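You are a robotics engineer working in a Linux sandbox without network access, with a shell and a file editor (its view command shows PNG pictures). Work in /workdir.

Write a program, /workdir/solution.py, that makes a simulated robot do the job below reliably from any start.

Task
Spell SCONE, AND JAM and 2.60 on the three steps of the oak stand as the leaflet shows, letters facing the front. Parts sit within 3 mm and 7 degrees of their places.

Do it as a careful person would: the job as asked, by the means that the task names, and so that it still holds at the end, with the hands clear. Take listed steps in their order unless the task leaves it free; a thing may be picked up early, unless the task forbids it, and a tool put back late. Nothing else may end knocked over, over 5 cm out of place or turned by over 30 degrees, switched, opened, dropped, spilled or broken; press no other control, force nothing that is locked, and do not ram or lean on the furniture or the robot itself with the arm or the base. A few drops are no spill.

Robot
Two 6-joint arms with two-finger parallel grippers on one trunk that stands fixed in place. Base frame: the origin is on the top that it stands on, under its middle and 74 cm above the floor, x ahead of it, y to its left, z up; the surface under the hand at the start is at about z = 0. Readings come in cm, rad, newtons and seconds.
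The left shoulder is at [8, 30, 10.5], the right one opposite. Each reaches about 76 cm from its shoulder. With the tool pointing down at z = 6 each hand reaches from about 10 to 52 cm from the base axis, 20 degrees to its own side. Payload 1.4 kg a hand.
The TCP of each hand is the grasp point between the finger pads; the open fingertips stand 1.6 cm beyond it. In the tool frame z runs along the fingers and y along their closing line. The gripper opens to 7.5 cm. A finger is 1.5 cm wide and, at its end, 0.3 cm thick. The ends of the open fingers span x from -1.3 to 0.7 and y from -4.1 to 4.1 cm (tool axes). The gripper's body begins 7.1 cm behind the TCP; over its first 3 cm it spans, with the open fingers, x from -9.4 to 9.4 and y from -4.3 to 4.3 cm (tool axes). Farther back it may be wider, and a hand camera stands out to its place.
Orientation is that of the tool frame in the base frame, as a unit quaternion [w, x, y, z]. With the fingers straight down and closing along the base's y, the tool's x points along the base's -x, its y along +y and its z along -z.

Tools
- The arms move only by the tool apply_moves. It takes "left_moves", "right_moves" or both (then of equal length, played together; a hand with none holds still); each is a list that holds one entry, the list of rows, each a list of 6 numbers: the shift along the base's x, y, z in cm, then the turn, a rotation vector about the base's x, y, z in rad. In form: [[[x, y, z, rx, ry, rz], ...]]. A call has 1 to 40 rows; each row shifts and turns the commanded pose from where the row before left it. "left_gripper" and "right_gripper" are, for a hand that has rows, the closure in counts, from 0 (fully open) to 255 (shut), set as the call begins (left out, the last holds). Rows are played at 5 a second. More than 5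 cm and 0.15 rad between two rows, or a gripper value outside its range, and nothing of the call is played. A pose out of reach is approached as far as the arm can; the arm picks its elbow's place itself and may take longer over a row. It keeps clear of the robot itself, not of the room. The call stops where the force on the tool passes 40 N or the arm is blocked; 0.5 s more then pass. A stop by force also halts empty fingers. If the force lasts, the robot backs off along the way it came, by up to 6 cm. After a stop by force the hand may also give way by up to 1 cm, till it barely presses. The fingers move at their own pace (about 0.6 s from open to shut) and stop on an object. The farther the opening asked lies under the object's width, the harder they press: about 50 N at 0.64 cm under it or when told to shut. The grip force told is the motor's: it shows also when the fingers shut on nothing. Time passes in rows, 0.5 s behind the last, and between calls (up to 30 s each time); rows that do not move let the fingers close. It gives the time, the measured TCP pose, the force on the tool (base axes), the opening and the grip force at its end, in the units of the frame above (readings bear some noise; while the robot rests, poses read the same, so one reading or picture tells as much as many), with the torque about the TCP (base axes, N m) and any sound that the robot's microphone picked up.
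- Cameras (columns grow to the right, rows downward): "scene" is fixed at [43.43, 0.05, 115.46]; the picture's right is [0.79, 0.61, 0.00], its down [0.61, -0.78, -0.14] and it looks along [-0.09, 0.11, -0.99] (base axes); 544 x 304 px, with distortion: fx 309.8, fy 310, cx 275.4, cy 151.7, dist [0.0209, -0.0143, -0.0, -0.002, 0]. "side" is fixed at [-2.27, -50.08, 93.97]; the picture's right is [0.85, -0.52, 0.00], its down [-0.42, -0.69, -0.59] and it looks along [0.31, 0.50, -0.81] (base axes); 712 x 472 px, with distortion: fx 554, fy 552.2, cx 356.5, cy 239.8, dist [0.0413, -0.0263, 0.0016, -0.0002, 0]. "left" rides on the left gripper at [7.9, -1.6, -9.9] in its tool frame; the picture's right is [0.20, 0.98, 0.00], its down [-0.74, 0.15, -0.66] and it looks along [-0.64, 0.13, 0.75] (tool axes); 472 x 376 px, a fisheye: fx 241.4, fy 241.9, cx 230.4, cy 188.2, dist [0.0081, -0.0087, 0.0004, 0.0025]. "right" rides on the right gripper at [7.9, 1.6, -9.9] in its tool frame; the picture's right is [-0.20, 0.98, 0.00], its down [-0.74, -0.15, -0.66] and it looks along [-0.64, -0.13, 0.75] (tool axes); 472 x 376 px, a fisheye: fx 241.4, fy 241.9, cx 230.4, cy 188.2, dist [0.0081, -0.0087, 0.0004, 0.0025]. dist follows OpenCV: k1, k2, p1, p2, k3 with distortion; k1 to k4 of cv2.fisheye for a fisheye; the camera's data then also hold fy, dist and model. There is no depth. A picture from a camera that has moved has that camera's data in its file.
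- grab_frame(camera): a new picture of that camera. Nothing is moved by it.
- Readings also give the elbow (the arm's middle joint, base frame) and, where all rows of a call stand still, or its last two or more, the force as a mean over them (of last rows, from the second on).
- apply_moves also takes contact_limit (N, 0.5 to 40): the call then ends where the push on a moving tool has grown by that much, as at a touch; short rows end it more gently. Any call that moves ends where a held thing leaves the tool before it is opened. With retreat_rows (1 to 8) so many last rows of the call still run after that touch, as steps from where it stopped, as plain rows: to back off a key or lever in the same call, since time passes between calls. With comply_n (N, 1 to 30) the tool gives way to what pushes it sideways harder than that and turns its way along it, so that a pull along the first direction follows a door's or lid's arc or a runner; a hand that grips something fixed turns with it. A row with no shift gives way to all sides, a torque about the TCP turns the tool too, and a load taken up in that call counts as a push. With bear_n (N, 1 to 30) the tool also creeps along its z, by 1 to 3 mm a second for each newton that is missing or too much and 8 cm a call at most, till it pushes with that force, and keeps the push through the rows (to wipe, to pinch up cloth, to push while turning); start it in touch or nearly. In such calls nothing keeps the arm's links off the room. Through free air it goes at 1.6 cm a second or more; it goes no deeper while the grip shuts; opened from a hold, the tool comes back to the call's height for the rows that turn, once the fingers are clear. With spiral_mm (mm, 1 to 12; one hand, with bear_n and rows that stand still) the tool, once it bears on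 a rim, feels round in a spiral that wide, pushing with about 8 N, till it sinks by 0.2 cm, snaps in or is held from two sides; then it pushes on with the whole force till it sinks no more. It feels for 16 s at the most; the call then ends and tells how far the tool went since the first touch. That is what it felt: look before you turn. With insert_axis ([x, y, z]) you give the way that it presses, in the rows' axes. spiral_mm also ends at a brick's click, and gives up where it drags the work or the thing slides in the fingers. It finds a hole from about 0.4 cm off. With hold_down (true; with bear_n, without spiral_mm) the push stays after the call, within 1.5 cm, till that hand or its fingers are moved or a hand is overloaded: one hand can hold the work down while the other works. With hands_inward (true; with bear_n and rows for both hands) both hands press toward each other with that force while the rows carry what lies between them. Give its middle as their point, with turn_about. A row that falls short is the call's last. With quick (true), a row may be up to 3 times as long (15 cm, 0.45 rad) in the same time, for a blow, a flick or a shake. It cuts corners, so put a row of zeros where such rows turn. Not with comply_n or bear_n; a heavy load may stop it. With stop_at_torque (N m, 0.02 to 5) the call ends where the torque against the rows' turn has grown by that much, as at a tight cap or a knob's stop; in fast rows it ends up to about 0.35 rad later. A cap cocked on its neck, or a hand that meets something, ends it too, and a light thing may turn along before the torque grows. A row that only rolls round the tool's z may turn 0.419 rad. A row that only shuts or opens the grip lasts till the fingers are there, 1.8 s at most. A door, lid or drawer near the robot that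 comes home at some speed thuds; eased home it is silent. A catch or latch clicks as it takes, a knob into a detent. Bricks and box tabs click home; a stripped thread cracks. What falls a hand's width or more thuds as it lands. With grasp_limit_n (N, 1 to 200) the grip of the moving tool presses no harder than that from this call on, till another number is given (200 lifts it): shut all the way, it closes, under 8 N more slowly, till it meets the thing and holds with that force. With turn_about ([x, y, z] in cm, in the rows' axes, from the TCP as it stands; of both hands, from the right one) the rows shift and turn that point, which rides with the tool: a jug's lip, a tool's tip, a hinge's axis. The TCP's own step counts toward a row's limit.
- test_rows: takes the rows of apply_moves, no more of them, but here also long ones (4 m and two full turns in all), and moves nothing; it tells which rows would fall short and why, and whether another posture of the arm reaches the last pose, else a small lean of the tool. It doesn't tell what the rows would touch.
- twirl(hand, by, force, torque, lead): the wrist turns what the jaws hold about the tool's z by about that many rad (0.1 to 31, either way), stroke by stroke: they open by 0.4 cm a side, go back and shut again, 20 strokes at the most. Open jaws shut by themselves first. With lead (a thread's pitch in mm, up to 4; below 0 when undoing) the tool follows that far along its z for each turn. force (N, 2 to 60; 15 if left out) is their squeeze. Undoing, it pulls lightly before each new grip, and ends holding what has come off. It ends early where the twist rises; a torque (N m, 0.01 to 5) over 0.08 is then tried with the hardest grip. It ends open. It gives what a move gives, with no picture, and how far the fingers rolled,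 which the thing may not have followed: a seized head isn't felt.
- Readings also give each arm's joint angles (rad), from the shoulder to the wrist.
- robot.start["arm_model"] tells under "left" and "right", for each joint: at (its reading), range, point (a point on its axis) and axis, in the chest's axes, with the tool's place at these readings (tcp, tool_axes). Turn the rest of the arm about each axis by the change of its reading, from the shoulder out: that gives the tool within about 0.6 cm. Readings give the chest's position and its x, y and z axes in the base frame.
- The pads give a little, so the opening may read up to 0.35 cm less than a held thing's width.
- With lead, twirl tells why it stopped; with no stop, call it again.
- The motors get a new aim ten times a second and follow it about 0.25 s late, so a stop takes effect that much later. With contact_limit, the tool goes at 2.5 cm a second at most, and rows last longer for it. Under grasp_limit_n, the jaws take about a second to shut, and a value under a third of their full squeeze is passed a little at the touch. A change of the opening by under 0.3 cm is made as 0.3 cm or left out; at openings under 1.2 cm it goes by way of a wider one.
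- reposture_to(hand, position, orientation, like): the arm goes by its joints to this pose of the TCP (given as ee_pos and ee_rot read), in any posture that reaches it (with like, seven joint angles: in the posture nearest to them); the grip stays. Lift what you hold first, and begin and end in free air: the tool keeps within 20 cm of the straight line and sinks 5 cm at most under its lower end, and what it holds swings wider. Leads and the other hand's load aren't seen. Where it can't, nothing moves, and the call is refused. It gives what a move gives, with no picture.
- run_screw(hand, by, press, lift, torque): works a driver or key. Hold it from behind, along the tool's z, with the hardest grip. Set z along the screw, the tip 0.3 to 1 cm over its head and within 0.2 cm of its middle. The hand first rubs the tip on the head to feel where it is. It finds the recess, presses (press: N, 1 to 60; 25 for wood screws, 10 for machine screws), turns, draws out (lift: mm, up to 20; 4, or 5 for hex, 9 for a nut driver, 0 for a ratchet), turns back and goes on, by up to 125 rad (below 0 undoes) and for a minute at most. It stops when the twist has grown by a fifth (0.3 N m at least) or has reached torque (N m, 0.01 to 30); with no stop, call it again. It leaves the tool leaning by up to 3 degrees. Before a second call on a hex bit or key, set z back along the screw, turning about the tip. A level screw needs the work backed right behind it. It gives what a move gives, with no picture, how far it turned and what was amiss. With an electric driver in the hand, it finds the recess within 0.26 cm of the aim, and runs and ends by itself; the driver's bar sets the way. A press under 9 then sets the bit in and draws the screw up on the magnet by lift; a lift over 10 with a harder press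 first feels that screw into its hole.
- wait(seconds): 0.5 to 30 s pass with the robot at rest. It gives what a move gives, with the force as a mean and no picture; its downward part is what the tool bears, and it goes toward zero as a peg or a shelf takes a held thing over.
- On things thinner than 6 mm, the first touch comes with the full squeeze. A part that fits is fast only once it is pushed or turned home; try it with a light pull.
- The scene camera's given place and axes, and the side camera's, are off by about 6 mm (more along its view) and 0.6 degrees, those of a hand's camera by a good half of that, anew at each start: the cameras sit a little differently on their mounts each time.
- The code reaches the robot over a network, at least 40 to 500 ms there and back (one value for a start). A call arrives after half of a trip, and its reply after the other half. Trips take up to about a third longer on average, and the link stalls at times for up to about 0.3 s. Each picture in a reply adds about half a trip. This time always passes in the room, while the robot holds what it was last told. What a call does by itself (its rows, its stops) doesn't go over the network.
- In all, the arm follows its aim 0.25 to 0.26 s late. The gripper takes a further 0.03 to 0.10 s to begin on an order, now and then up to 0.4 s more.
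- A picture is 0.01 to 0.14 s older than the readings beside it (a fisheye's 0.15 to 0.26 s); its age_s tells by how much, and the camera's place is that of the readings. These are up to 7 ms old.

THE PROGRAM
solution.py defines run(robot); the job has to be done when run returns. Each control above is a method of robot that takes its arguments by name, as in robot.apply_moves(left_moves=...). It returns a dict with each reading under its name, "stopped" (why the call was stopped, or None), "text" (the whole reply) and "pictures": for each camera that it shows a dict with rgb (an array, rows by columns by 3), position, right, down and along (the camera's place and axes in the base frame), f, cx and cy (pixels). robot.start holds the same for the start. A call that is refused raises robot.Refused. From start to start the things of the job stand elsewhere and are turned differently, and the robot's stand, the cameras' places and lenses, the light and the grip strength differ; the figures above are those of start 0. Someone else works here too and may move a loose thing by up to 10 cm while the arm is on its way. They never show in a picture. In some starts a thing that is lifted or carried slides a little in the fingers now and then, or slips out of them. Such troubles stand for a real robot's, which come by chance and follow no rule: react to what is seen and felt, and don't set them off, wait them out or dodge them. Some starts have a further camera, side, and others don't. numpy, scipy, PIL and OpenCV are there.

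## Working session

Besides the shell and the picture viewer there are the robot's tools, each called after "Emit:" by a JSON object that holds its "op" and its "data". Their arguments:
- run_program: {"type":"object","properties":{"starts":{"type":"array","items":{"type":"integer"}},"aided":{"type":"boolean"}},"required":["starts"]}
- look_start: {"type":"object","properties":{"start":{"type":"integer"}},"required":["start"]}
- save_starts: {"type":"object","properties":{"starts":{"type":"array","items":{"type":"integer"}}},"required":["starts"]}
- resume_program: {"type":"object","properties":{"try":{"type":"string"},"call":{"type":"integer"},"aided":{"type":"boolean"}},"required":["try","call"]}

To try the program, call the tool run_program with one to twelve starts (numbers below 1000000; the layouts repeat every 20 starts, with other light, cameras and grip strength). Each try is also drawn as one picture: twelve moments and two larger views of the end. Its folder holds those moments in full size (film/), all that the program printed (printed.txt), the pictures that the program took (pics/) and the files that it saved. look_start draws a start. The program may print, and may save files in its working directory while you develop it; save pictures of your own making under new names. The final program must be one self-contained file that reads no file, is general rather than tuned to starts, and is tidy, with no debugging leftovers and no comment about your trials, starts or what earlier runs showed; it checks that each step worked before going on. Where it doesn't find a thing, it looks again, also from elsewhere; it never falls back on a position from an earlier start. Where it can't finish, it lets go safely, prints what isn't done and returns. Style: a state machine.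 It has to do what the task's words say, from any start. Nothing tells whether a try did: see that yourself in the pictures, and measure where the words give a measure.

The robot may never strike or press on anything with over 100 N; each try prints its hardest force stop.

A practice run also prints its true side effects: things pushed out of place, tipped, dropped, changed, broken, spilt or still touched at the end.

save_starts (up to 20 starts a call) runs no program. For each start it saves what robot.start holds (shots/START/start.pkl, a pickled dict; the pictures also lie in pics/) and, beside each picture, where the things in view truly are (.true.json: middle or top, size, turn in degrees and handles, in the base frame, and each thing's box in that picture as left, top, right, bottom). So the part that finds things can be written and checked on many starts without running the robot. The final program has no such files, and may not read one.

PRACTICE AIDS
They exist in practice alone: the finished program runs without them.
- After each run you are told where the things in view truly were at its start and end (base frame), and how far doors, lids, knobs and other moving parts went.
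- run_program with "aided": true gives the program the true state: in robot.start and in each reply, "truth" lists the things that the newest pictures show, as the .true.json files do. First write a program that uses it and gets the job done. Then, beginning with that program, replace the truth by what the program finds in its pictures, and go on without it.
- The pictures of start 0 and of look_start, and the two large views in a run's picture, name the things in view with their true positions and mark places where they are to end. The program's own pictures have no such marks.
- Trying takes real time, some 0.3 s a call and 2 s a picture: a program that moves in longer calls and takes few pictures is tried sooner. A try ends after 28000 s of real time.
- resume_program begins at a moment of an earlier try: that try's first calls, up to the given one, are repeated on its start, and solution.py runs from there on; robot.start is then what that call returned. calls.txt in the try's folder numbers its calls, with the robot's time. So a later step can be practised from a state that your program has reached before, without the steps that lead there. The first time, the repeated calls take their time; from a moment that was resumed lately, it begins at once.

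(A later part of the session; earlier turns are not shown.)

```bash
cd /workdir; cat src/c_vision.py; head -c 1500 src/c_wglyphs.py; echo ...; tail -n 28 src/c_wglyphs.py | cut -c1-160; cat src/d_world.py
```

```text
# --------------------------------------------------------------------------------------- vision

EDGE_NOISE = 0.6    # px
NUDGES = 1e-4 * np.vstack([np.zeros(6), np.eye(6)])


def spread(*deviations):
    return np.diag(np.square(deviations))


class Fit(namedtuple("Fit", "twist information support count")):
    """The twist that lays a wire on a picture's edges, and how many samples then lie on one."""

    @property
    def share(self):
        return self.support / (self.count + 10)


class Picture:
    def __init__(self, data):
        self.lens = data
        self.fisheye = data.get("model") == "fisheye"
        self.focal = np.array([data["f"], data.get("fy", data["f"])])
        self.centre = np.array([data["cx"], data["cy"]])
        self.dist = np.r_[data.get("dist", []), np.zeros(5)]
        self.pose = shift(*data["position"])
        axes = np.stack([data["right"], data["down"], data["along"]], 1)
        self.pose[:3, :3] = Rotation.from_matrix(axes).as_matrix()
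        self.placed = False     # whether its pose has been checked against what it shows
        self.image = cv2.GaussianBlur(np.asarray(data["rgb"], np.float32), (0, 0), 0.6)

    @property
    def eye(self):
        return self.pose[:3, 3]

    def pixels(self, points):
        x, y, z = np.moveaxis(apply(inverse(self.pose), points), -1, 0)
        k = self.dist
        if self.fisheye:
            r = np.hypot(x, y) + 1e-12
            angle = np.arctan2(r, z)
            scale = angle / r * np.polyval([k[3], k[2], k[1], k[0], 1], np.minimum(angle, 1.5) ** 2)
            u, v = x * scale, y * scale
        else:
            x, y = x / np.maximum(z, 1e-3), y / np.maximum(z, 1e-3)
            r2 = np.minimum(x * x + y * y, 2.0)
            scale = np.polyval([k[4], k[1], k[0], 1], r2)
            u = x * scale + 2 * k[2] * x * y + k[3] * (r2 + 2 * x * x)
            v = y * scale + 2 * k[3] * x * y + k[2] * (r2 + 2 * y * y)
        return np.stack([u, v], -1) * self.focal + self.centre

    def rays(self):
        """The direction of each of a fisheye's pixels, row by row."""
        flat = (np.indices(self.image.shape[:2])[::-1].reshape(2, -1).T - self.centre) / self.focal
        angles = np.linspace(0, 1.5, 200)
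        angle = np.interp(np.hypot(*flat.T), angles * np.polyval([*self.dist[3::-1], 1], angles ** 2),
                          angles)
        return np.c_[np.sin(angle)[:, None] * unit(flat), np.cos(angle)] @ self.pose[:3, :3].T

    def shows(self, pixels):
        size = np.array(self.image.shape[1::-1])
        inside = ((pixels > 3) & (pixels < size - 4)).all(-1)
        if self.fisheye:
            inside &= np.linalg.norm((pixels - self.centre) / self.focal, axis=-1) < 1.0
        return inside

    def sample(self, pixels, layer=None):
        """The image (or a layer of its size) at a table of pixels."""
        pixels = np.clip(pixels, -1e4, 1e4).astype(np.float32)
        return cv2.remap(self.image if layer is None else layer, pixels[..., 0], pixels[..., 1],
                         cv2.INTER_CUBIC, borderMode=cv2.BORDER_REPLICATE)

    def visible(self, wire, solids):
        wire = wire[self.shows(self.pixels(wire[:, 0]))]
        return wire[in_sight(wire[:, 0], self.eye, solids)]

    def find_edges(self, wire, reach):
        """For each sample: its pixel, its normal, the way to the best edge and that edge's weight."""
        at = self.pixels(wire[:, 0])
        along = unit(self.pixels(wire[:, 0] + 0.02 * wire[:, 1]) - at)
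        normal = along[:, ::-1] * (-1, 1)
        dark = np.sign(((self.pixels(wire[:, 0] + 0.02 * wire[:, 2]) - at) * normal).sum(1))
        dark = (dark * wire[:, 2].any(1))[:, None]
        ways = np.arange(-reach - 1, reach + 1.01, 0.5)
        across = at[:, None] + ways[:, None] * normal[:, None]
        profile = sum(self.sample(across + s * along[:, None]) for s in (-1.5, 0, 1.5)) / 3
        change = profile[:, 2:] - profile[:, :-2]
        slope = np.where(dark, -dark * change.sum(2) / 3 ** 0.5, np.linalg.norm(change, axis=2))
        before, here, after = slope[:, :-2], slope[:, 1:-1], slope[:, 2:]
        ways = ways[2:-2]
        contrast = here / (profile[:, 2:-2].mean(2) + 40) * ((here >= before) & (here > after))
        merit = np.minimum(contrast, 0.25) * np.exp(-(ways / reach) ** 2)
        best = np.arange(len(at)), merit.argmax(1)
        bend = np.minimum(before[best] - 2 * here[best] + after[best], -1e-6)
        way = ways[best[1]] + np.clip(0.25 * (before[best] - after[best]) / bend, -0.5, 0.5)
        return at, normal, way, np.clip((contrast[best] - 0.04) / 0.12, 0, 1) * self.shows(at)

    def fit(self, wire, frame, covariance, reaches, start):
        """Move a wire onto the edges by a twist in `frame` that has the given prior covariance."""
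        local, x, prior = moved(wire, inverse(frame)), np.array(start, float), inverse(covariance)
        for reach in reaches:
            _, normal, way, weight = self.find_edges(moved(local, frame @ twist(x)), reach)
            across = (self.pixels(apply(frame @ twist(x + NUDGES), local[:, 0])) * normal).sum(2)
            jacobian, step = (across[1:] - across[0]).T / NUDGES.max(), np.zeros(6)
            for _ in range(4):
                trust = weight / (1 + ((way - jacobian @ step) / (0.3 * reach)) ** 2) ** 1.5
                pull = jacobian.T * trust / EDGE_NOISE ** 2
                step = np.linalg.solve(pull @ jacobian + prior, pull @ way - prior @ x)
            x += step
        support = weight @ np.exp(-0.5 * ((way - jacobian @ step) / 0.7) ** 2)
        return Fit(x, pull @ jacobian, support - 0.25 * x @ prior @ x, len(wire))

    def match(self, wire, frame, covariance, tries=1, reach=6):
        """The best fit of the wire from several first guesses."""
        if len(wire) < 8:
            return Fit(np.zeros(6), np.zeros((6, 6)), 0.0, len(wire))
        sparse = wire[::1 + len(wire) // 450]
        narrowing = np.round(np.geomspace(reach, 2, 5) * 2) / 2
        guesses = RANDOM.multivariate_normal(np.zeros(6), covariance, tries)
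        guesses[0] = 0
        best = max((self.fit(sparse, frame, covariance, narrowing, guess) for guess in guesses),
                   key=lambda fit: fit.support)
        return self.fit(wire, frame, covariance, (2, 1.5, 1.5), best.twist)

    def colour_layer(self, name):
        """From -1 to 1: how much each pixel looks like the oak stand or like the green board."""
        red, green, blue = np.moveaxis(cv2.GaussianBlur(self.image, (0, 0), 0.8) + 4, -1, 0)
        table = self.pixels(list(itertools.product(range(0, 14, 2), range(-20, 21, 2), [0])))
        bright = green / np.percentile(self.sample(table[None], green), 60)
        dark = np.clip((0.8 - bright) / 0.08, -1, 1)
        redness = (red - green) / (red + green)
        if name == "stand":
            return np.minimum(np.clip((redness - 0.035) / 0.03, -1, 1), dark)
        wooden = np.minimum(-dark, np.clip((0.87 - blue / green) / 0.05, -1, 1))
        return np.clip(-redness / 0.025, 0, 1) * (dark > 0) - np.maximum(wooden, 0)


def colour_probes(name):
    """Points that have a thing's colour and points that don't, in its own frame."""
    half = np.array([STAND_HALF, STAND_BACK]) if name == "stand" else MAT[:2]
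    grid = np.array(list(itertools.product(np.linspace(-1, 1, 13), np.linspace(-1, 1, 7))))
    inner, outer = grid * (half - 1.2), grid[np.abs(grid).max(1) == 1] * (half + 2.0)
    off = np.c_[outer, np.zeros(len(outer))]
    if name == "stand":
        on = np.c_[inner, [max(z for front, z in STEPS if front < y) for y in inner[:, 1]]]
        on = np.vstack([on] + [[(x, y, z) for x in np.linspace(-13, 13, 7)] for y, z in
                               [(STEPS[3][0], 13), (STAND_BACK, 4), (STAND_BACK, 11),
                                (STAND_BACK, 18)]])
    else:
        on = [(s * x, y, MAT[2]) for s in (-1, 1) for x in (17.5, 22, 27, 32, 37, 40.7)
              for y in (-13, -8.5, -4.2, 0, 4.2, 8.5, 13) if abs(x - 29) > 9 or y % 8.5]
        off = np.vstack([off, [(x + d, y, RACK_TOP) for x, y in RACKS
                               for d in (-8.7, -3.1, 3.1, 8.7)]])
    return np.vstack([on, off]), np.r_[np.full(len(on), 1 / len(on)),
                                       np.full(len(off), -0.7 / len(off))]


def colour_guesses(picture, name, count):
    """The poses on the table that best match a thing's colours."""
    points, weights = colour_probes(name)
    places = np.array(list(itertools.product(np.arange(15, 56, 1.2), np.arange(-27, 28, 1.2),
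                                             [FOOT_HEIGHT[name]])))
    yaws = np.arange(-180, 180, 7.5) if name == "stand" else np.arange(-126, -53, 2.5)
    layer, guesses = picture.colour_layer(name), []
    for yaw in yaws * DEGREE:
        middle = planar(35, 0, yaw, FOOT_HEIGHT[name])
        seen = in_sight(apply(middle, points), picture.eye, [Boxes(SOLIDS[name], middle)])
        pixels = picture.pixels(places[:, None] + apply(turn("z", yaw), points[seen]))
        scores = (picture.sample(pixels, layer) * picture.shows(pixels)) @ weights[seen]
        x, y, z = places[scores.argmax()]
        guesses.append((scores.max(), planar(x, y, yaw, z)))
    return [pose for _, pose in sorted(guesses, key=lambda guess: -guess[0])[:count]]


def locate(picture, name, others=()):
    """The pose of the stand or the board in a picture from afar, and the share of edges found."""
    def refine(pose, tries):
        wire = picture.visible(moved(WIRES[name], pose), [Boxes(SOLIDS[name], pose), *others])
        fit = picture.match(wire, pose, spread(0.006, 0.006, 0.05, 1.2, 1.2, 0.3), tries, reach=4)
        pose = pose @ twist(fit.twist)
        return planar(*pose[:2, 3], heading(pose), FOOT_HEIGHT[name]), fit.support / (fit.count + 60)

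    guesses = colour_guesses(picture, name, 10 if name == "stand" else 3)
    if name == "stand":
        guesses += [pose @ turn("z", np.pi) for pose in guesses[:3]]
    found = sorted((refine(pose, 4) for pose in guesses), key=lambda result: -result[1])
    return max((refine(pose, 8) for pose, _ in found[:3]), key=lambda result: result[1])


# --------------------------------------------------------------------------------------- glyphs

TILE_SET = "AACDEJMNNORST02456"
GLYPHS = "".join(dict.fromkeys(TILE_SET))
FACE = np.array([[(x, -TILE_THICKNESS / 2, z) for x in np.linspace(-1.4, 1.4, 17)]
                 for z in np.linspace(5.2, 1.7, 19)])
# The tiles' typeface: for each glyph, how much ink (0 to 7) there is at the points of FACE.
TYPEFACE = np.frombuffer(zlib.decompress(base64.b64decode("""
eNrNWMmW4yAMtDb4/z8ebYBEJ+np13MYH+KkgrEpVFLJz/P6IML2G2QIVADHHG0IzTmoXTHn5HqFAXUS0inaJDQHjzKJTiEk
k6Hc1ABZ14BNodMO1CE2Clh/DAUJ9IgpBhOPyQh+2BQIaJMEQP4fcl6DyCL6DUlPituhZNg/ekrADlhfXxMIxMyFRNBnGOM8
uq1e/MEWwMaFLmBRZKsHJ+UCxjVCH6QDbRMuYKxLOqCTYruEY2cgKPQH24CSzEi5GCfN9kDX5zsVrLKMIU76k8Qrj+icP8n8
Od6EoB1QHt0PoRqCzIVT29vY0ANwwA2AbwEcm7d/BeiDTQ9lCLEIaSRPMnpSCzJmRqViJL5a3lxh8HG4wyD1E4WPBaGG4QH0
FnaXBtwjvkbM8y3QdAB2lyH4HrCtox22TyPrI5DhZGefwyJkHUqqiV82RZQR0zh0WTp1R8ufhBwsdn5VAPg/APJiRG4lZNZZ
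QEaJZeUKmIwNWDLFFoSRLzUKT8RppkwCI/yCxU9CxsyCi2G9ReQJPa/KIUsUrZTIBkzpEawbsGtwlEsM8NMGNGGdmsMWg2TL
KcAUtgISGTZqh/5dAKNDBZJlSs/s5WYlQ6saloEiOzq9DjBEPfG6qaVEv2tlQ4ta1uqiHCKwpUf0sqIf8eVdFEY51hF754f4
EuTI1p5I71qELTegQzqgeeoCfG0tW+iKC2BsjQoI+mW1nMgF+HbtKmaADQlAgyaydgKwANupE5QKJIMZgxSnGoihZ/hckaFa
Gs+FWO2H7+aRlzy7Esajc4QW1kRvAP0W4G+BdkmUaFdueq2syGl7nPHtgzwZWkERLrUXWzn5i4qsF6j0C73uacbgmn+YdooJ
8lwVxeXI/jwASGVdt5nKHBYrUq1Tug0qeVBVV62kTae7VUcoY8UMgWu8XBMuJ0v0k1JGp9qFDebg7Gt8rqiDp9TgTdyHigxW
gUq5BU9DxSjjdI97EnukFrmM4kPHCEUChVNOocX1Mt9CN9IMe5jnjZiOLIw2ZWqI...
EuTI1p5I71qELTegQzqgeeoCfG0tW+iKC2BsjQoI+mW1nMgF+HbtKmaADQlAgyaydgKwANupE5QKJIMZgxSnGoihZ/hckaFa
Gs+FWO2H7+aRlzy7Esajc4QW1kRvAP0W4G+BdkmUaFdueq2syGl7nPHtgzwZWkERLrUXWzn5i4qsF6j0C73uacbgmn+YdooJ
8lwVxeXI/jwASGVdt5nKHBYrUq1Tug0qeVBVV62kTae7VUcoY8UMgWu8XBMuJ0v0k1JGp9qFDebg7Gt8rqiDp9TgTdyHigxW
gUq5BU9DxSjjdI97EnukFrmM4kPHCEUChVNOocX1Mt9CN9IMe5jnjZiOLIw2ZWqIFyv7OWj7wme7mrVTYR2XL8woRO6uxll8
E4ZvhIzM3dVYupmzuBpl2H629Y6dgA7w3AD8EoAfACcdTqwB48Cq1v5xgOTFFbILsmnbGayFeLcnbyyNZVC6erFRWrzstJqQ
scnUlf2U2rAB+CHADcB7BL6eA0u6SDkHiZ6DON1i7062MZQ7CnF76071WwpROxy+m9liWW2jzStw0bWOL/EQKa7IB0X6Wr01
uI0w1l1J1bYBNLr2saZK8AkGl1t4Z+q5w9b+QNQOd9a2RD1cYG6kPfIwROyA9euu4DxCzCcSET5U5KenQhPUGHK9VOjNxrgA
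mhcwrv7GMvrV8AjWDsa2AesI64g8N66qP71nmnPVuWhES9Y2/ZElT4uoI0FzNItCY97uYuZm4GlYxIfh8dZkLyB4vWOI03tf
COwNzdlOylxIJez82SvAWBtrBXpWQ2MEob/aaWWekpLSimtfTrOkVHesJcfq4p4W3NFUFT2EkEeVum6Vc5TpMRo809E6vHhm
gxesMosw1eyYwdhW9KWgtFzo/rXlQu8DpNZbNGJ728XnmtAonnt6dKhdrU7J3n4drfPMNwClrLmnm9C6vWIN4i4lH/hzlBYv
OinKt2wQ3topTFMDqfYhp422dzeSLd5600X56gb+AOC8KnA=
""")), np.uint8).reshape(len(GLYPHS), -1)


def pattern(ink):
    return unit(ink - ink.mean(-1, keepdims=True))


def glyph_scores(picture, pose, solids):
    """How well each glyph matches the face of a tile at this pose; None if it can't be seen."""
    probes = apply(pose, FACE[::3, ::4].reshape(-1, 3))
    pixels = picture.pixels(probes)
    facing = unit(picture.eye - probes.mean(0)) @ -pose[:3, 1]
    if facing < 0.25 or not (picture.shows(pixels) & in_sight(probes, picture.eye, solids)).all():
        return None
    offsets = np.array(list(itertools.product(np.linspace(-0.15, 0.15, 5), [0], (-0.2, 0, 0.2))))
    faces = picture.pixels(apply(pose, FACE.reshape(-1, 3) + offsets[:, None]))
    return (pattern(-picture.sample(faces).mean(2)) @ pattern(TYPEFACE.astype(float)).T).max(0)


# ---------------------------------------------------------------------------------------- world

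Tile = namedtuple("Tile", "glyph turned")       # turned: it faces its owner's back
Stop = namedtuple("Stop", "place turned")
GOOD_SHARE = 0.42


class World:
    """Where the tiles are, and a Kalman filter over what the pictures tell of all else.

    Its state holds each arm's lasting joint errors, a passing share of them that fades as the arm
    moves on, the board's place on the table and the stand's place on the board.
    """

    LASTING = {1: slice(0, 6), -1: slice(6, 12)}
    PASSING = {1: slice(12, 18), -1: slice(18, 24)}
    PLACE = {"board": slice(24, 27), "stand": slice(27, 30)}
    PASSING_ERROR = 0.006

    def __init__(self):
        self.state = np.zeros(30)
        self.covariance = spread(*[0.03] * 12, *[self.PASSING_ERROR] * 12, *[1.0] * 6)
        self.last_joints = {1: np.zeros(6), -1: np.zeros(6)}
        self.tiles = {}     # by slot or spot
        self.hazards = []   # boxes in which a tile that has gone astray may be
        self.located = False

    def put(self, name, pose, distance, angle):
        """Start a thing's place afresh; the stand's is given on the board."""
        part = self.PLACE[name]
        self.state[part] = *pose[:2, 3], heading(pose)
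        self.covariance[part] = self.covariance[:, part] = 0
        self.covariance[part, part] = spread(distance, distance, angle)

    def frame(self, name, state=None):
        state = self.state if state is None else state
        board = planar(*state[self.PLACE["board"]])
        return board if name == "board" else board @ planar(*state[self.PLACE[name]], MAT[2])

    def joint_error(self, side, state=None):
        state = self.state if state is None else state
        return state[self.LASTING[side]] + state[self.PASSING[side]]

    def seat(self, place, turned=False):
        """The pose of a tile in a slot or at a spot."""
        return self.frame(place.owner) @ place.pose @ turn("z", np.pi * turned)

    def over(self, stop, height, lean=0.0):
        """The pose of a tile whose foot is so high over a slot's mouth, leaning about that."""
        return (self.seat(*stop) @ shift(z=SLOT_DEPTH[stop.place.owner]) @ turn("x", lean)
                @ shift(z=height))

    def clutter(self, without=None):
        """The tiles, the leaflet and the robot's own feet."""
        solids = [Boxes(ROBOT_BODY), Boxes(LEAFLET_BOX, self.frame("board") @ LEAFLET_ON_BOARD)]
        places = [place for place in self.tiles if place != without]
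        solids += [Boxes(TILE_BOX, self.seat(place)) for place in places if isinstance(place, Spot)]
        for name in SOLIDS:
            tiles = [TILE_BOX + place[1:] for place in places
                     if isinstance(place, Slot) and place.owner == name]
            solids += [Boxes(tiles, self.frame(name))] if tiles else []
        return solids

    def solids(self, without=None):
        if not self.located:
            return [Boxes(ROBOT_BODY)]
        return [*(Boxes(SOLIDS[name], self.frame(name)) for name in SOLIDS), *self.clutter(without)]

    def ground(self):
        """Points all over the table and what stands on it, where a loose tile could be."""
        grid = apply(self.frame("board"), list(itertools.product(range(-54, 55, 3), range(-33, 25, 3), [0])))
        sky = np.array([35.0, 0.0, 1000.0])
        depth = np.min([solid.depth(sky, grid - sky) for solid in self.solids()], 0).clip(max=1)
        points = sky + (grid - sky) * depth[:, None] + 0.6 * UP
        return points[distance_to(self.clutter(), points[None])[0] > 0.7]

    def wire(self, name):
        tiles = [moved(FINE_TILE_WIRE if isinstance(place, Spot) else TILE_WIRE, place.pose)
                 for place in self.tiles if place.owner == name == "board"]
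        return moved(np.vstack([WIRES[name], *tiles]), self.frame(name))

    def note_motion(self, side, joints):
        """Let an arm's passing error fade by the way it has gone since its last picture."""
        keep = np.ones(30)
        keep[self.PASSING[side]] = np.exp(-0.02 - span(joints, self.last_joints[side]) / 25)
        self.state *= keep
        self.covariance *= np.outer(keep, keep)
        self.covariance += np.diag((1 - keep ** 2) * self.PASSING_ERROR ** 2)
        self.last_joints[side] = joints

    def register(self, picture, camera, name, in_the_way):
        """Learn from a thing's edges in a hand's picture; `camera` gives its pose for a state."""
        picture.pose, expected = camera(self.state), self.frame(name)
        wire = picture.visible(self.wire(name), self.solids() + in_the_way)
        if len(wire) < 40:
            return 0.0
        middle = shift(*np.median(wire[:, 0], 0))

        def seeming_twist(state):
            return untwist(inverse(middle) @ picture.pose @ inverse(camera(state))
                           @ self.frame(name, state) @ inverse(expected) @ middle)

        _, jacobian = slopes(seeming_twist, self.state)
        doubt = jacobian @ self.covariance @ jacobian.T + spread(*[3e-4] * 3, *[3e-3] * 3)
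        blur = picture.focal[0] * np.trace(doubt[3:, 3:]) ** 0.5 / np.linalg.norm(
            middle[:3, 3] - picture.eye)
        fit = picture.match(wire, middle, doubt, int(min(3 + blur ** 2 / 6, 90)),
                            np.clip(blur / 2, 5, 12))
        if fit.share < GOOD_SHARE + 0.1:
            fit = max(fit, picture.match(wire, middle, 4 * doubt, 30, 8), key=lambda f: f.support)
        note(f"   {name} n={fit.count} share={fit.share:.2f} blur={blur:.1f}", fit.twist)  # dbg
        if fit.share >= GOOD_SHARE:
            link = self.covariance @ jacobian.T
            for _ in range(3):
                self.state += link @ np.linalg.solve(doubt, fit.twist - seeming_twist(self.state))
            noise = inverse(fit.information + 1e-3 * np.eye(6)) + spread(*[1e-3] * 3, *[0.02] * 3)
            self.covariance -= link @ np.linalg.solve(doubt + noise, link.T)
            picture.pose = camera(self.state)
        return fit.share
```

```bash
cd /workdir; cat src/d_xloose.py src/f_arm.py
```

```text
# ---------------------------------------------------------------------------------- loose tiles

def tile_skin(spacing):
    """Points on a tile's six sides about its middle, and their normals times their areas."""
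    points, normals = [], []
    for axis, sign in itertools.product(range(3), (-1, 1)):
        counts = np.where(np.arange(3) == axis, 1, np.ceil(TILE_SIZE / spacing))
        grid = np.array(list(itertools.product(*[(np.arange(n) + 0.5) / n - 0.5 for n in counts])))
        normal = sign * np.eye(3)[axis]
        points += list((grid + normal / 2) * TILE_SIZE)
        normals += [normal * TILE_SIZE.prod() / TILE_SIZE[axis] / len(grid)] * len(grid)
    return np.array(points), np.array(normals)


COARSE_SKIN, FINE_SKIN = tile_skin(0.8), tile_skin(0.3)
# How a tile can lie: on its foot, its long edges, its face and its back.
RESTING = np.array([np.eye(4), *turn("y", np.radians([90, -90])), *turn("x", np.radians([90, -90]))])
COMPASS = turn("z", np.arange(8) * np.pi / 4)[:, :3, 0]
LEVELS = np.array([0, MAT[2], RACK_TOP, *(MAT[2] + z for _, z in STEPS)])
LOOKALIKES = np.array([np.eye(4), *(turn(axis, np.pi) for axis in "xyz")])


# How a tile stands out from the sides and the tops of table, racks, mat and stand: the weights of
# the differences in brightness, redness and blueness, and what they have to add up to.
CONTRASTS = {(0, True): (-1.5, -6.8, 12.5, 2.3), (1, False): (0.1, 0.9, 14.5, 2.3),
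             (1, True): (3.3, -3.4, 11.2, 2.7), (2, True): (1.2, 17.9, 2.2, 1.9),
             (3, False): (2.6, -4.0, 2.0, 3.8), (3, True): (0.4, -17.5, -5.9, 1.9)}


def local_colour(colours, mask):
    """The colour that a surface has around each pixel, whatever small things lie on it."""
    small, mask = colours[::4, ::4], mask[::4, ::4]
    usual = overall = np.median(small[mask], 0)
    for tolerance in (0.25, 0.15, 0.1):
        weight = (mask * np.exp(-np.square((small - usual)[..., 1:] / tolerance).sum(2)))[..., None]
        sums = cv2.GaussianBlur(np.dstack([weight * (small - overall), weight]), (0, 0), 8)
        usual = overall + sums[..., :3] / (sums[..., 3:] + 1e-3)
    return cv2.resize(usual, colours.shape[1::-1])


class View:
    """A hand's picture, and in it what stands out like a tile but isn't any of the known things."""

    def __init__(self, picture, world, in_the_way):
        self.picture, self.world, self.in_the_way = picture, world, in_the_way
        board, stand = world.frame("board"), world.frame("stand")
        self.on_board = inverse(board) @ picture.pose
        solids = [Boxes(TABLE_BOX, board), Boxes(RACK_BOXES, board), Boxes(MAT_BOX, board),
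                  Boxes(STAND_BOXES, stand), Boxes(SIGN_BOX, stand), *world.clutter(), *in_the_way]
        self.rays, shape = picture.rays(), picture.image.shape[:2]
        depths = np.array([solid.depth(picture.eye, self.rays) for solid in solids])
        self.depth = depths.min(0).reshape(shape).astype(np.float32)
        points = picture.eye + self.depth[..., None] * self.rays.reshape(*shape, 3)
        level = np.abs(points[..., 2:] - LEVELS).min(2) < 0.05
        lit = picture.shows(np.indices(shape).T[..., ::-1].swapaxes(0, 1))
        behind = np.where(lit & (self.depth < 45) & (points[..., 0] > 9),
                          depths.argmin(0).reshape(shape), len(solids))

        colours = np.log(picture.image + 3) @ np.float32([[0, 1, 0], [1, -1, -1], [0, 0, 1]])
        likeness, judged = np.ones(shape, np.float32), np.zeros(shape, bool)
        for (solid, top), (*weights, least) in CONTRASTS.items():
            mask = (behind == solid) & (level == top)
            if mask[::4, ::4].sum() > 10:
                difference = colours - local_colour(colours, mask)
                verdict = np.where(difference[..., 0] < -0.9, 0, difference @ weights - least)
                np.minimum(likeness, verdict.clip(-1), out=likeness,
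                           where=cv2.dilate(np.uint8(mask), np.ones((3, 3))) > 0)
                judged |= mask
        for operation, size in ((cv2.MORPH_OPEN, 3), (cv2.MORPH_CLOSE, 5)):
            likeness = cv2.morphologyEx(likeness * judged, operation, np.ones((size, size)))
        self.likeness = likeness * judged
        # Over bare wood, a tile's upright sides take on the wood's colour.
        for_sides = np.where((behind < 2) & level, self.likeness.clip(-0.1), self.likeness)
        self.layers = cv2.merge([*(cv2.GaussianBlur(layer, (0, 0), 1.5)
                                   for layer in (self.likeness, for_sides)), self.depth])

    def refresh(self):
        """Follow what later pictures have told of the board's place."""
        change = self.world.frame("board") @ self.on_board @ inverse(self.picture.pose)
        self.picture.pose = change @ self.picture.pose
        for solid in self.in_the_way:
            solid.into_frame = solid.into_frame @ inverse(change)

    def sees(self, points):
        """Which of the points are in plain sight and near enough."""
        distance, pixels = np.linalg.norm(points - self.picture.eye, axis=1), self.picture.pixels(points)
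        depth = self.picture.sample(pixels[None], self.depth)[0]
        return self.picture.shows(pixels) & (distance < np.minimum(depth, 38))

    def glyph_scores(self, pose, place=None):
        return glyph_scores(self.picture, pose, self.world.solids(place) + self.in_the_way)

    def blobs(self):
        """The places of the patches that are large enough to be a tile's."""
        count, labels = cv2.connectedComponents(
            cv2.morphologyEx(np.uint8(self.likeness > 0.1), cv2.MORPH_OPEN, np.ones((5, 5))))
        places = []
        for label in range(1, count):
            inside = np.flatnonzero(labels == label)
            depth = np.percentile(self.depth.flat[inside], 30)
            if len(inside) * (depth / self.picture.focal[0]) ** 2 > 1.5:
                places.append(self.picture.eye + (depth - 0.8) * self.rays[inside].mean(0))
        return places

    def cover(self, middles, skin):
        """For tiles at these poses: their area in sight, and how much of it is for or against them."""
        points, normals = apply(middles, skin[0]), skin[1] @ np.swapaxes(middles[:, :3, :3], 1, 2)
        way = self.picture.eye - points
        distance, pixels = np.linalg.norm(way, axis=2), self.picture.pixels(points)
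        for_tops, for_sides, depth = np.moveaxis(self.picture.sample(pixels, self.layers), -1, 0)
        likeness = for_sides + (for_tops - for_sides) * (2 * unit(normals)[..., 2]).clip(0, 1)
        area = np.maximum((way * normals).sum(2), 0) * 17 ** 2 / distance ** 3
        area *= self.picture.shows(pixels) & (distance < depth + 0.3)
        return area.sum(1), (area * likeness).sum(1)


def resting(orientations, x, y, level):
    """The poses of tiles' middles, so turned, whose lowest corners are at that level."""
    middles = np.array(orientations)
    middles[..., 0, 3], middles[..., 1, 3] = x, y
    middles[..., 2, 3] = level + np.abs(middles[..., 2, :3]) @ TILE_SIZE / 2
    return middles


def fit_loose_tile(views, place, solids, flush):
    """The pose of a tile's middle near a place that best fills the views' patches, and its merit.

    With `flush`, the tile lies square on a level top; else it may lean in any way.
    """
    def merits(middles, skin):
        points = apply(middles, np.vstack([COARSE_SKIN[0], TILE_POINTS - TILE_MIDDLE[:3, 3]]))
        gaps = distance_to(solids, points, 2.0)
        halves = (points - middles[:, None, :3, 3]) @ COMPASS.T > 0
        unsupported = np.where(halves, gaps[..., None], 2.0).min(1).max(1)
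        flaws = np.maximum(unsupported - 0.1, 0) - np.minimum(gaps.min(1), 0)
        return sum(view.cover(middles, skin)[1] - 5 * flaws for view in views)

    def jolts(count, size):
        sizes = np.array([0.25, 0.25, 0.25, 0.6, 0.6, 0.6]) * ((0, 0, 1, 1, 1, 0) if flush else 1)
        return twist(size * sizes * RANDOM.normal(size=(count, 6)) * (RANDOM.random((count, 6)) < 0.7))

    count, levels = 4000, LEVELS[(LEVELS > place[2] - 6.5) & (LEVELS < place[2] + 2) | (LEVELS == 0)]
    poses = resting(turn("z", RANDOM.uniform(0, 2 * np.pi, count)) @ jolts(count, 1.5)
                    @ RANDOM.choice(RESTING, count), *RANDOM.normal(place[:2], 1.2, (count, 2)).T,
                    RANDOM.choice(levels, count))
    for size in np.geomspace(1.0, 0.04, 16):
        scores = merits(poses, COARSE_SKIN if size > 0.25 else FINE_SKIN)
        poses = poses[np.argsort(-scores)[:int(5 + 150 * size ** 2)]]
        parents = RANDOM.choice(poses, int(150 + 1500 * size))
        children = jolts(len(parents), size)
        children[:, :3, :3] = children[:, :3, :3] @ parents[:, :3, :3]
        children[:, :3, 3] += parents[:, :3, 3]
        poses = np.vstack([poses, children])
    return poses[0], scores.max()


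def find_tile(views, place, world):
    """The pose of the unknown tile near a place (None if there is none), and the slot it is in."""
    for view in views:
        view.refresh()
    flush, leaning = (fit_loose_tile(views, place, world.solids(), flush) for flush in (True, False))
    options = [(leaning[1], leaning[0], None), (flush[1] / 0.96, flush[0], None)]
    for slot in itertools.chain(RACK_SLOTS, *STEP_SLOTS):
        middle = world.seat(slot) @ TILE_MIDDLE
        if slot not in world.tiles and np.linalg.norm(middle[:3, 3] - place) < 5:
            merit = sum(view.cover(middle[None], FINE_SKIN)[1].item() for view in views)
            options.append((merit / 0.88, middle, slot))
    note("   options", np.array([o[0] for o in options]))  # dbg
    _, middle, slot = max(options, key=lambda option: option[0])
    area, merit = np.sum([view.cover(middle[None], FINE_SKIN) for view in views], 0)[:, 0]
    note("   find", area, merit, slot, middle[:3, 3], middle[2, :3])  # dbg
    return (middle if merit > max(0.3 * area, 4) else None), slot


def read_tile(views, middle, likely):
    """The glyph on the tile whose middle has this pose, and its true pose; None if none is read."""
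    readings = [(0.75, None, middle @ inverse(TILE_MIDDLE))]
    for view, pose in itertools.product(views, middle @ LOOKALIKES @ inverse(TILE_MIDDLE)):
        view.refresh()
        scores = view.glyph_scores(pose)
        if scores is not None:
            scores[GLYPHS.index(likely)] += 0.08
            readings.append((scores.max(), GLYPHS[scores.argmax()], pose))
    note("   readings", [(round(float(r[0]), 2), r[1]) for r in readings[1:]])  # dbg
    return max(readings, key=lambda reading: reading[0])[1:]


# ------------------------------------------------------------------------------------------ arm

class Setback(Exception):
    """A step that didn't work out."""


class Unreachable(Setback):
    """A pose that the hand can't get to; it hasn't moved."""


class Astray(Setback):
    """The stand or the board isn't where it was."""


class Misfit(Setback):
    """A tile that won't go into its slot."""


TILE_HEAD = shift(z=TILE_HEIGHT - 1.0)
# How far a tile may be from where it is expected: as a rule, and if something has happened to it.
IN_HAND = spread(0.004, 0.008, 0.005, 0.05, 0.03, 0.05), spread(0.005, 0.1, 0.005, 0.1, 0.03, 0.5)
IN_PLACE = spread(0.01, 0.005, 0.01, 0.07, 0.07, 0.04), spread(0.05, 0.06, 0.02, 0.25, 0.25, 0.8)
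REST = np.zeros((2, 6))


def between_pads(pose):
    """A tile's pose in tool axes once the closing fingers have squared it up and centred it."""
    middle = pose @ TILE_MIDDLE
    across = middle[:3, np.abs(middle[1, :3]).argmax()]
    squared = twist([*np.cross(across * np.sign(across[1]), (0, 1, 0)), 0, 0, 0]) @ middle
    squared[:3, 3] = middle[:3, 3] * (1, 0, 1)
    return squared @ inverse(TILE_MIDDLE)


class Arm:
    def __init__(self, robot, world, name):
        self.robot, self.world, self.name = robot, world, name
        self.side = 1 if name == "left" else -1
        self.other, self.parked = None, False
        self.held = None        # the pose of the tile in the hand, in tool axes
        self.read(robot.start)
        picture = Picture(robot.start["pictures"][name])
        self.given_mount = inverse(self.read_tool) @ picture.pose
        self.mount = self.given_mount
        self.calibrate_mount(picture)

    def read(self, reply):
        w, x, y, z = reply[f"{self.name}_ee_rot"]
        self.read_tool = shift(*reply[f"{self.name}_ee_pos"])
        self.read_tool[:3, :3] = Rotation.from_quat((x, y, z, w)).as_matrix()
        self.gap = reply[f"{self.name}_finger_gap"]
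        self.force = np.array(reply[f"{self.name}_force"], float)

    def calibrate_mount(self, picture):
        """Find how the camera sits on the hand from the fingers' outline."""
        picture.pose = self.given_mount
        fit = picture.match(finger_wire(self.gap), np.eye(4),
                            spread(0.004, 0.004, 0.004, 0.3, 0.25, 0.3), tries=20)
        note(f"{self.name} mount {fit.share:.2f}", fit.twist)  # dbg
        if fit.share > GOOD_SHARE:
            self.mount = inverse(twist(fit.twist)) @ self.given_mount

    @property
    def joints(self):
        return backward(self.side, self.read_tool)

    @property
    def tool(self):
        """Where the tool truly is."""
        return forward(self.side, self.joints + self.world.joint_error(self.side))[0]

    def space(self, gap=None, loaded=True, without=None):
        return Space(self.world, self.side, self.gap if gap is None else gap,
                     self.held if loaded else None, without, self.other.joints)

    def play(self, rows, gap=None):
        """Play rows and come to rest; the reason why they were cut short, if any."""
        options = {}
        if gap is not None:
            options[f"{self.name}_gripper"] = int(np.interp(gap, (0, 0.83, 1.6, 3.7, FULL_GAP),
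                                                            (255, 224, 200, 128, 0)))
        self.parked = False
        self.last_rows = np.reshape(rows, (-1, 6))
        rows = np.vstack([self.last_rows, REST])
        for part in np.array_split(rows, -(-len(rows) // 40)):
            reply = self.robot.apply_moves(**{f"{self.name}_moves": [part.tolist()]}, **options)
            self.read(reply)
            note(f"  > {len(part)} rows t={reply['clock']} gap={self.gap} F={self.force} {options or ''} {reply['stopped'] or ''}", self.tool[:3, 3])  # dbg
            if reply["stopped"]:
                return reply["stopped"]
        return None

    def retrace(self):
        """Take back the last move, and with it the strain of whatever it pressed on."""
        self.play(-self.last_rows[::-1])

    def rows_through(self, postures):
        tools = [self.read_tool, *forward(self.side, postures)[0]]
        return np.array([step_between(a, b) for a, b in itertools.pairwise(tools)])

    def eased(self, tool):
        """The posture for a pose; at the end of its reach the hand tips a little about its load."""
        pivot = apply(tool, PAD) if self.held is None else (tool @ self.held)[:3, 3]
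        tools = np.array([tipped(self.side, tool, pivot, tilt) for tilt in np.arange(0, 0.13, 0.005)])
        postures = backward(self.side, tools) - self.world.joint_error(self.side)
        fine = joint_room(postures) > 0.012
        if not fine.any():
            raise Unreachable("a pose is out of reach")
        if fine.argmax(): note("   eased", fine.argmax() * 0.005)  # dbg
        return postures[fine.argmax()]

    def glide(self, *tools, pace=0.7):
        """Go straight from one pose to the next."""
        nodes = [self.joints, *map(self.eased, tools)]
        steps = []
        for a, b in itertools.pairwise(nodes):
            size = row_size(step_between(*forward(self.side, [a, b])[0]))
            steps += list(np.linspace(a, b, 2 + int(size / pace))[1:])
        stopped = self.play(self.rows_through(steps))
        if stopped:
            raise Setback(f"the hand was stopped: {stopped}")

    def travel(self, tool, gap=None):
        """Go to a pose by a path that keeps clear of everything."""
        space = self.space(max(self.gap, gap or 0))
        nodes = space.path(self.joints, self.eased(tool))
        if nodes is None:
            raise Unreachable("there is no free path")
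        stopped = self.play(self.rows_through(space.paced(nodes)), gap)
        if stopped:
            raise Setback(f"the hand was stopped on its way: {stopped}")

    def in_the_way(self):
        """What rides along and hides things from the hand's camera."""
        solids = [Boxes(hand_boxes(self.gap), self.tool, 0.12)]
        if self.held is not None:
            solids.append(Boxes(TILE_BOX, self.tool @ self.held, 0.15))
        return solids

    def camera(self, state):
        error = self.world.joint_error(self.side, state)
        return forward(self.side, self.joints + error)[0] @ self.mount

    def snap(self):
        reply = self.robot.grab_frame(camera=self.name)
        picture = Picture(reply["pictures"][self.name])
        picture.truth = reply.get("truth")  # dbg
        self.read_tool = picture.pose @ inverse(self.given_mount)
        self.world.note_motion(self.side, self.joints)
        picture.pose = self.camera(self.world.state)
        return picture

    def register(self, picture, name):
        return self.world.register(picture, self.camera, name, self.in_the_way()) >= GOOD_SHARE

    def look(self, name):
        """Take a picture and learn from it how the hand lies to the stand or the board."""
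        for _ in range(2):
            picture = self.snap()
            found = self.register(picture, name)
            keep(name, picture, self)  # dbg
            if found:
                return picture
            self.play([])
        raise Astray(f"the {name} isn't where it was")

    def glance(self, names=tuple(SOLIDS)):
        """Take a picture and learn from whatever it shows of the stand and the board."""
        picture = self.snap()
        picture.placed = any([self.register(picture, name) for name in names])
        keep("glance", picture, self, other=self.other.joints)  # dbg
        return picture

    def view(self):
        """Look for loose tiles from here; None if neither the board nor the stand is made out."""
        picture = self.glance()
        arms = Boxes(arm_boxes(-self.side, self.other.joints) + arm_boxes(self.side, self.joints)[:10])
        return View(picture, self.world, [*self.in_the_way(), arms]) if picture.placed else None

    def match_tile(self, picture, pose, doubts, place=None):
        """Two fits of a tile that is expected at a pose: one right there, one farther afield."""
        solids = [Boxes(TILE_BOX, pose, -0.14), *self.world.solids(place), self.in_the_way()[0]]
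        wire = picture.visible(moved(FINE_TILE_WIRE, pose), solids)
        near = picture.match(wire, pose @ TILE_HEAD, doubts[0], 2, reach=3)
        far = picture.match(wire, pose @ TILE_HEAD, doubts[1], 24, reach=5)
        note(f"   tile n={near.count} near={near.support:.0f} far={far.support:.0f}", far.twist)  # dbg
        return near, far

    def notice_slide(self, picture):
        """Tell whether the tile has slid between the fingers, and note how it sits now."""
        near, far = self.match_tile(picture, self.tool @ self.held, IN_HAND)
        slid = far.support > 1.15 * near.support + 1 and far.share > 0.3
        if slid:
            note("   SLID")  # dbg
            self.held = between_pads(self.held @ TILE_HEAD @ twist(far.twist) @ inverse(TILE_HEAD))
        return slid

    @property
    def gripping(self):
        return self.held is not None and abs(self.gap - width_in(inverse(self.held))) < 0.35

    def grip(self, grip):
        """Shut the fingers on a tile; tell whether they have it."""
        self.play(REST[:1], gap=0)
        self.held = inverse(grip)
        if not self.gripping:
            self.play(REST[:1], gap=max(width_in(grip), self.gap) + LOOSE_PLAY)
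            self.held = None
        return self.gripping

    def let_go(self, play):
        """Open the fingers by so much and draw them off the tile."""
        tile, grip, self.held = self.tool @ self.held, inverse(self.held), None
        self.play(REST, gap=width_in(grip) + play)
        return off_tile(tile, grip)

    def rise(self, height):
        """Go straight up, as far as the arm's reach lets it."""
        for share in (1, 0.6, 0.3):
            with contextlib.suppress(Setback):
                return self.glide(lifted(self.tool, share * height))

    def park(self):
        if self.parked:
            return
        swing = self.side * 60 * DEGREE
        self.travel(planar(*arm_foot(self.side)[:2], swing, 22.0) @ shift(x=26.0)
                    @ turn("y", -20 * DEGREE) @ DOWN)
        self.parked = True
```

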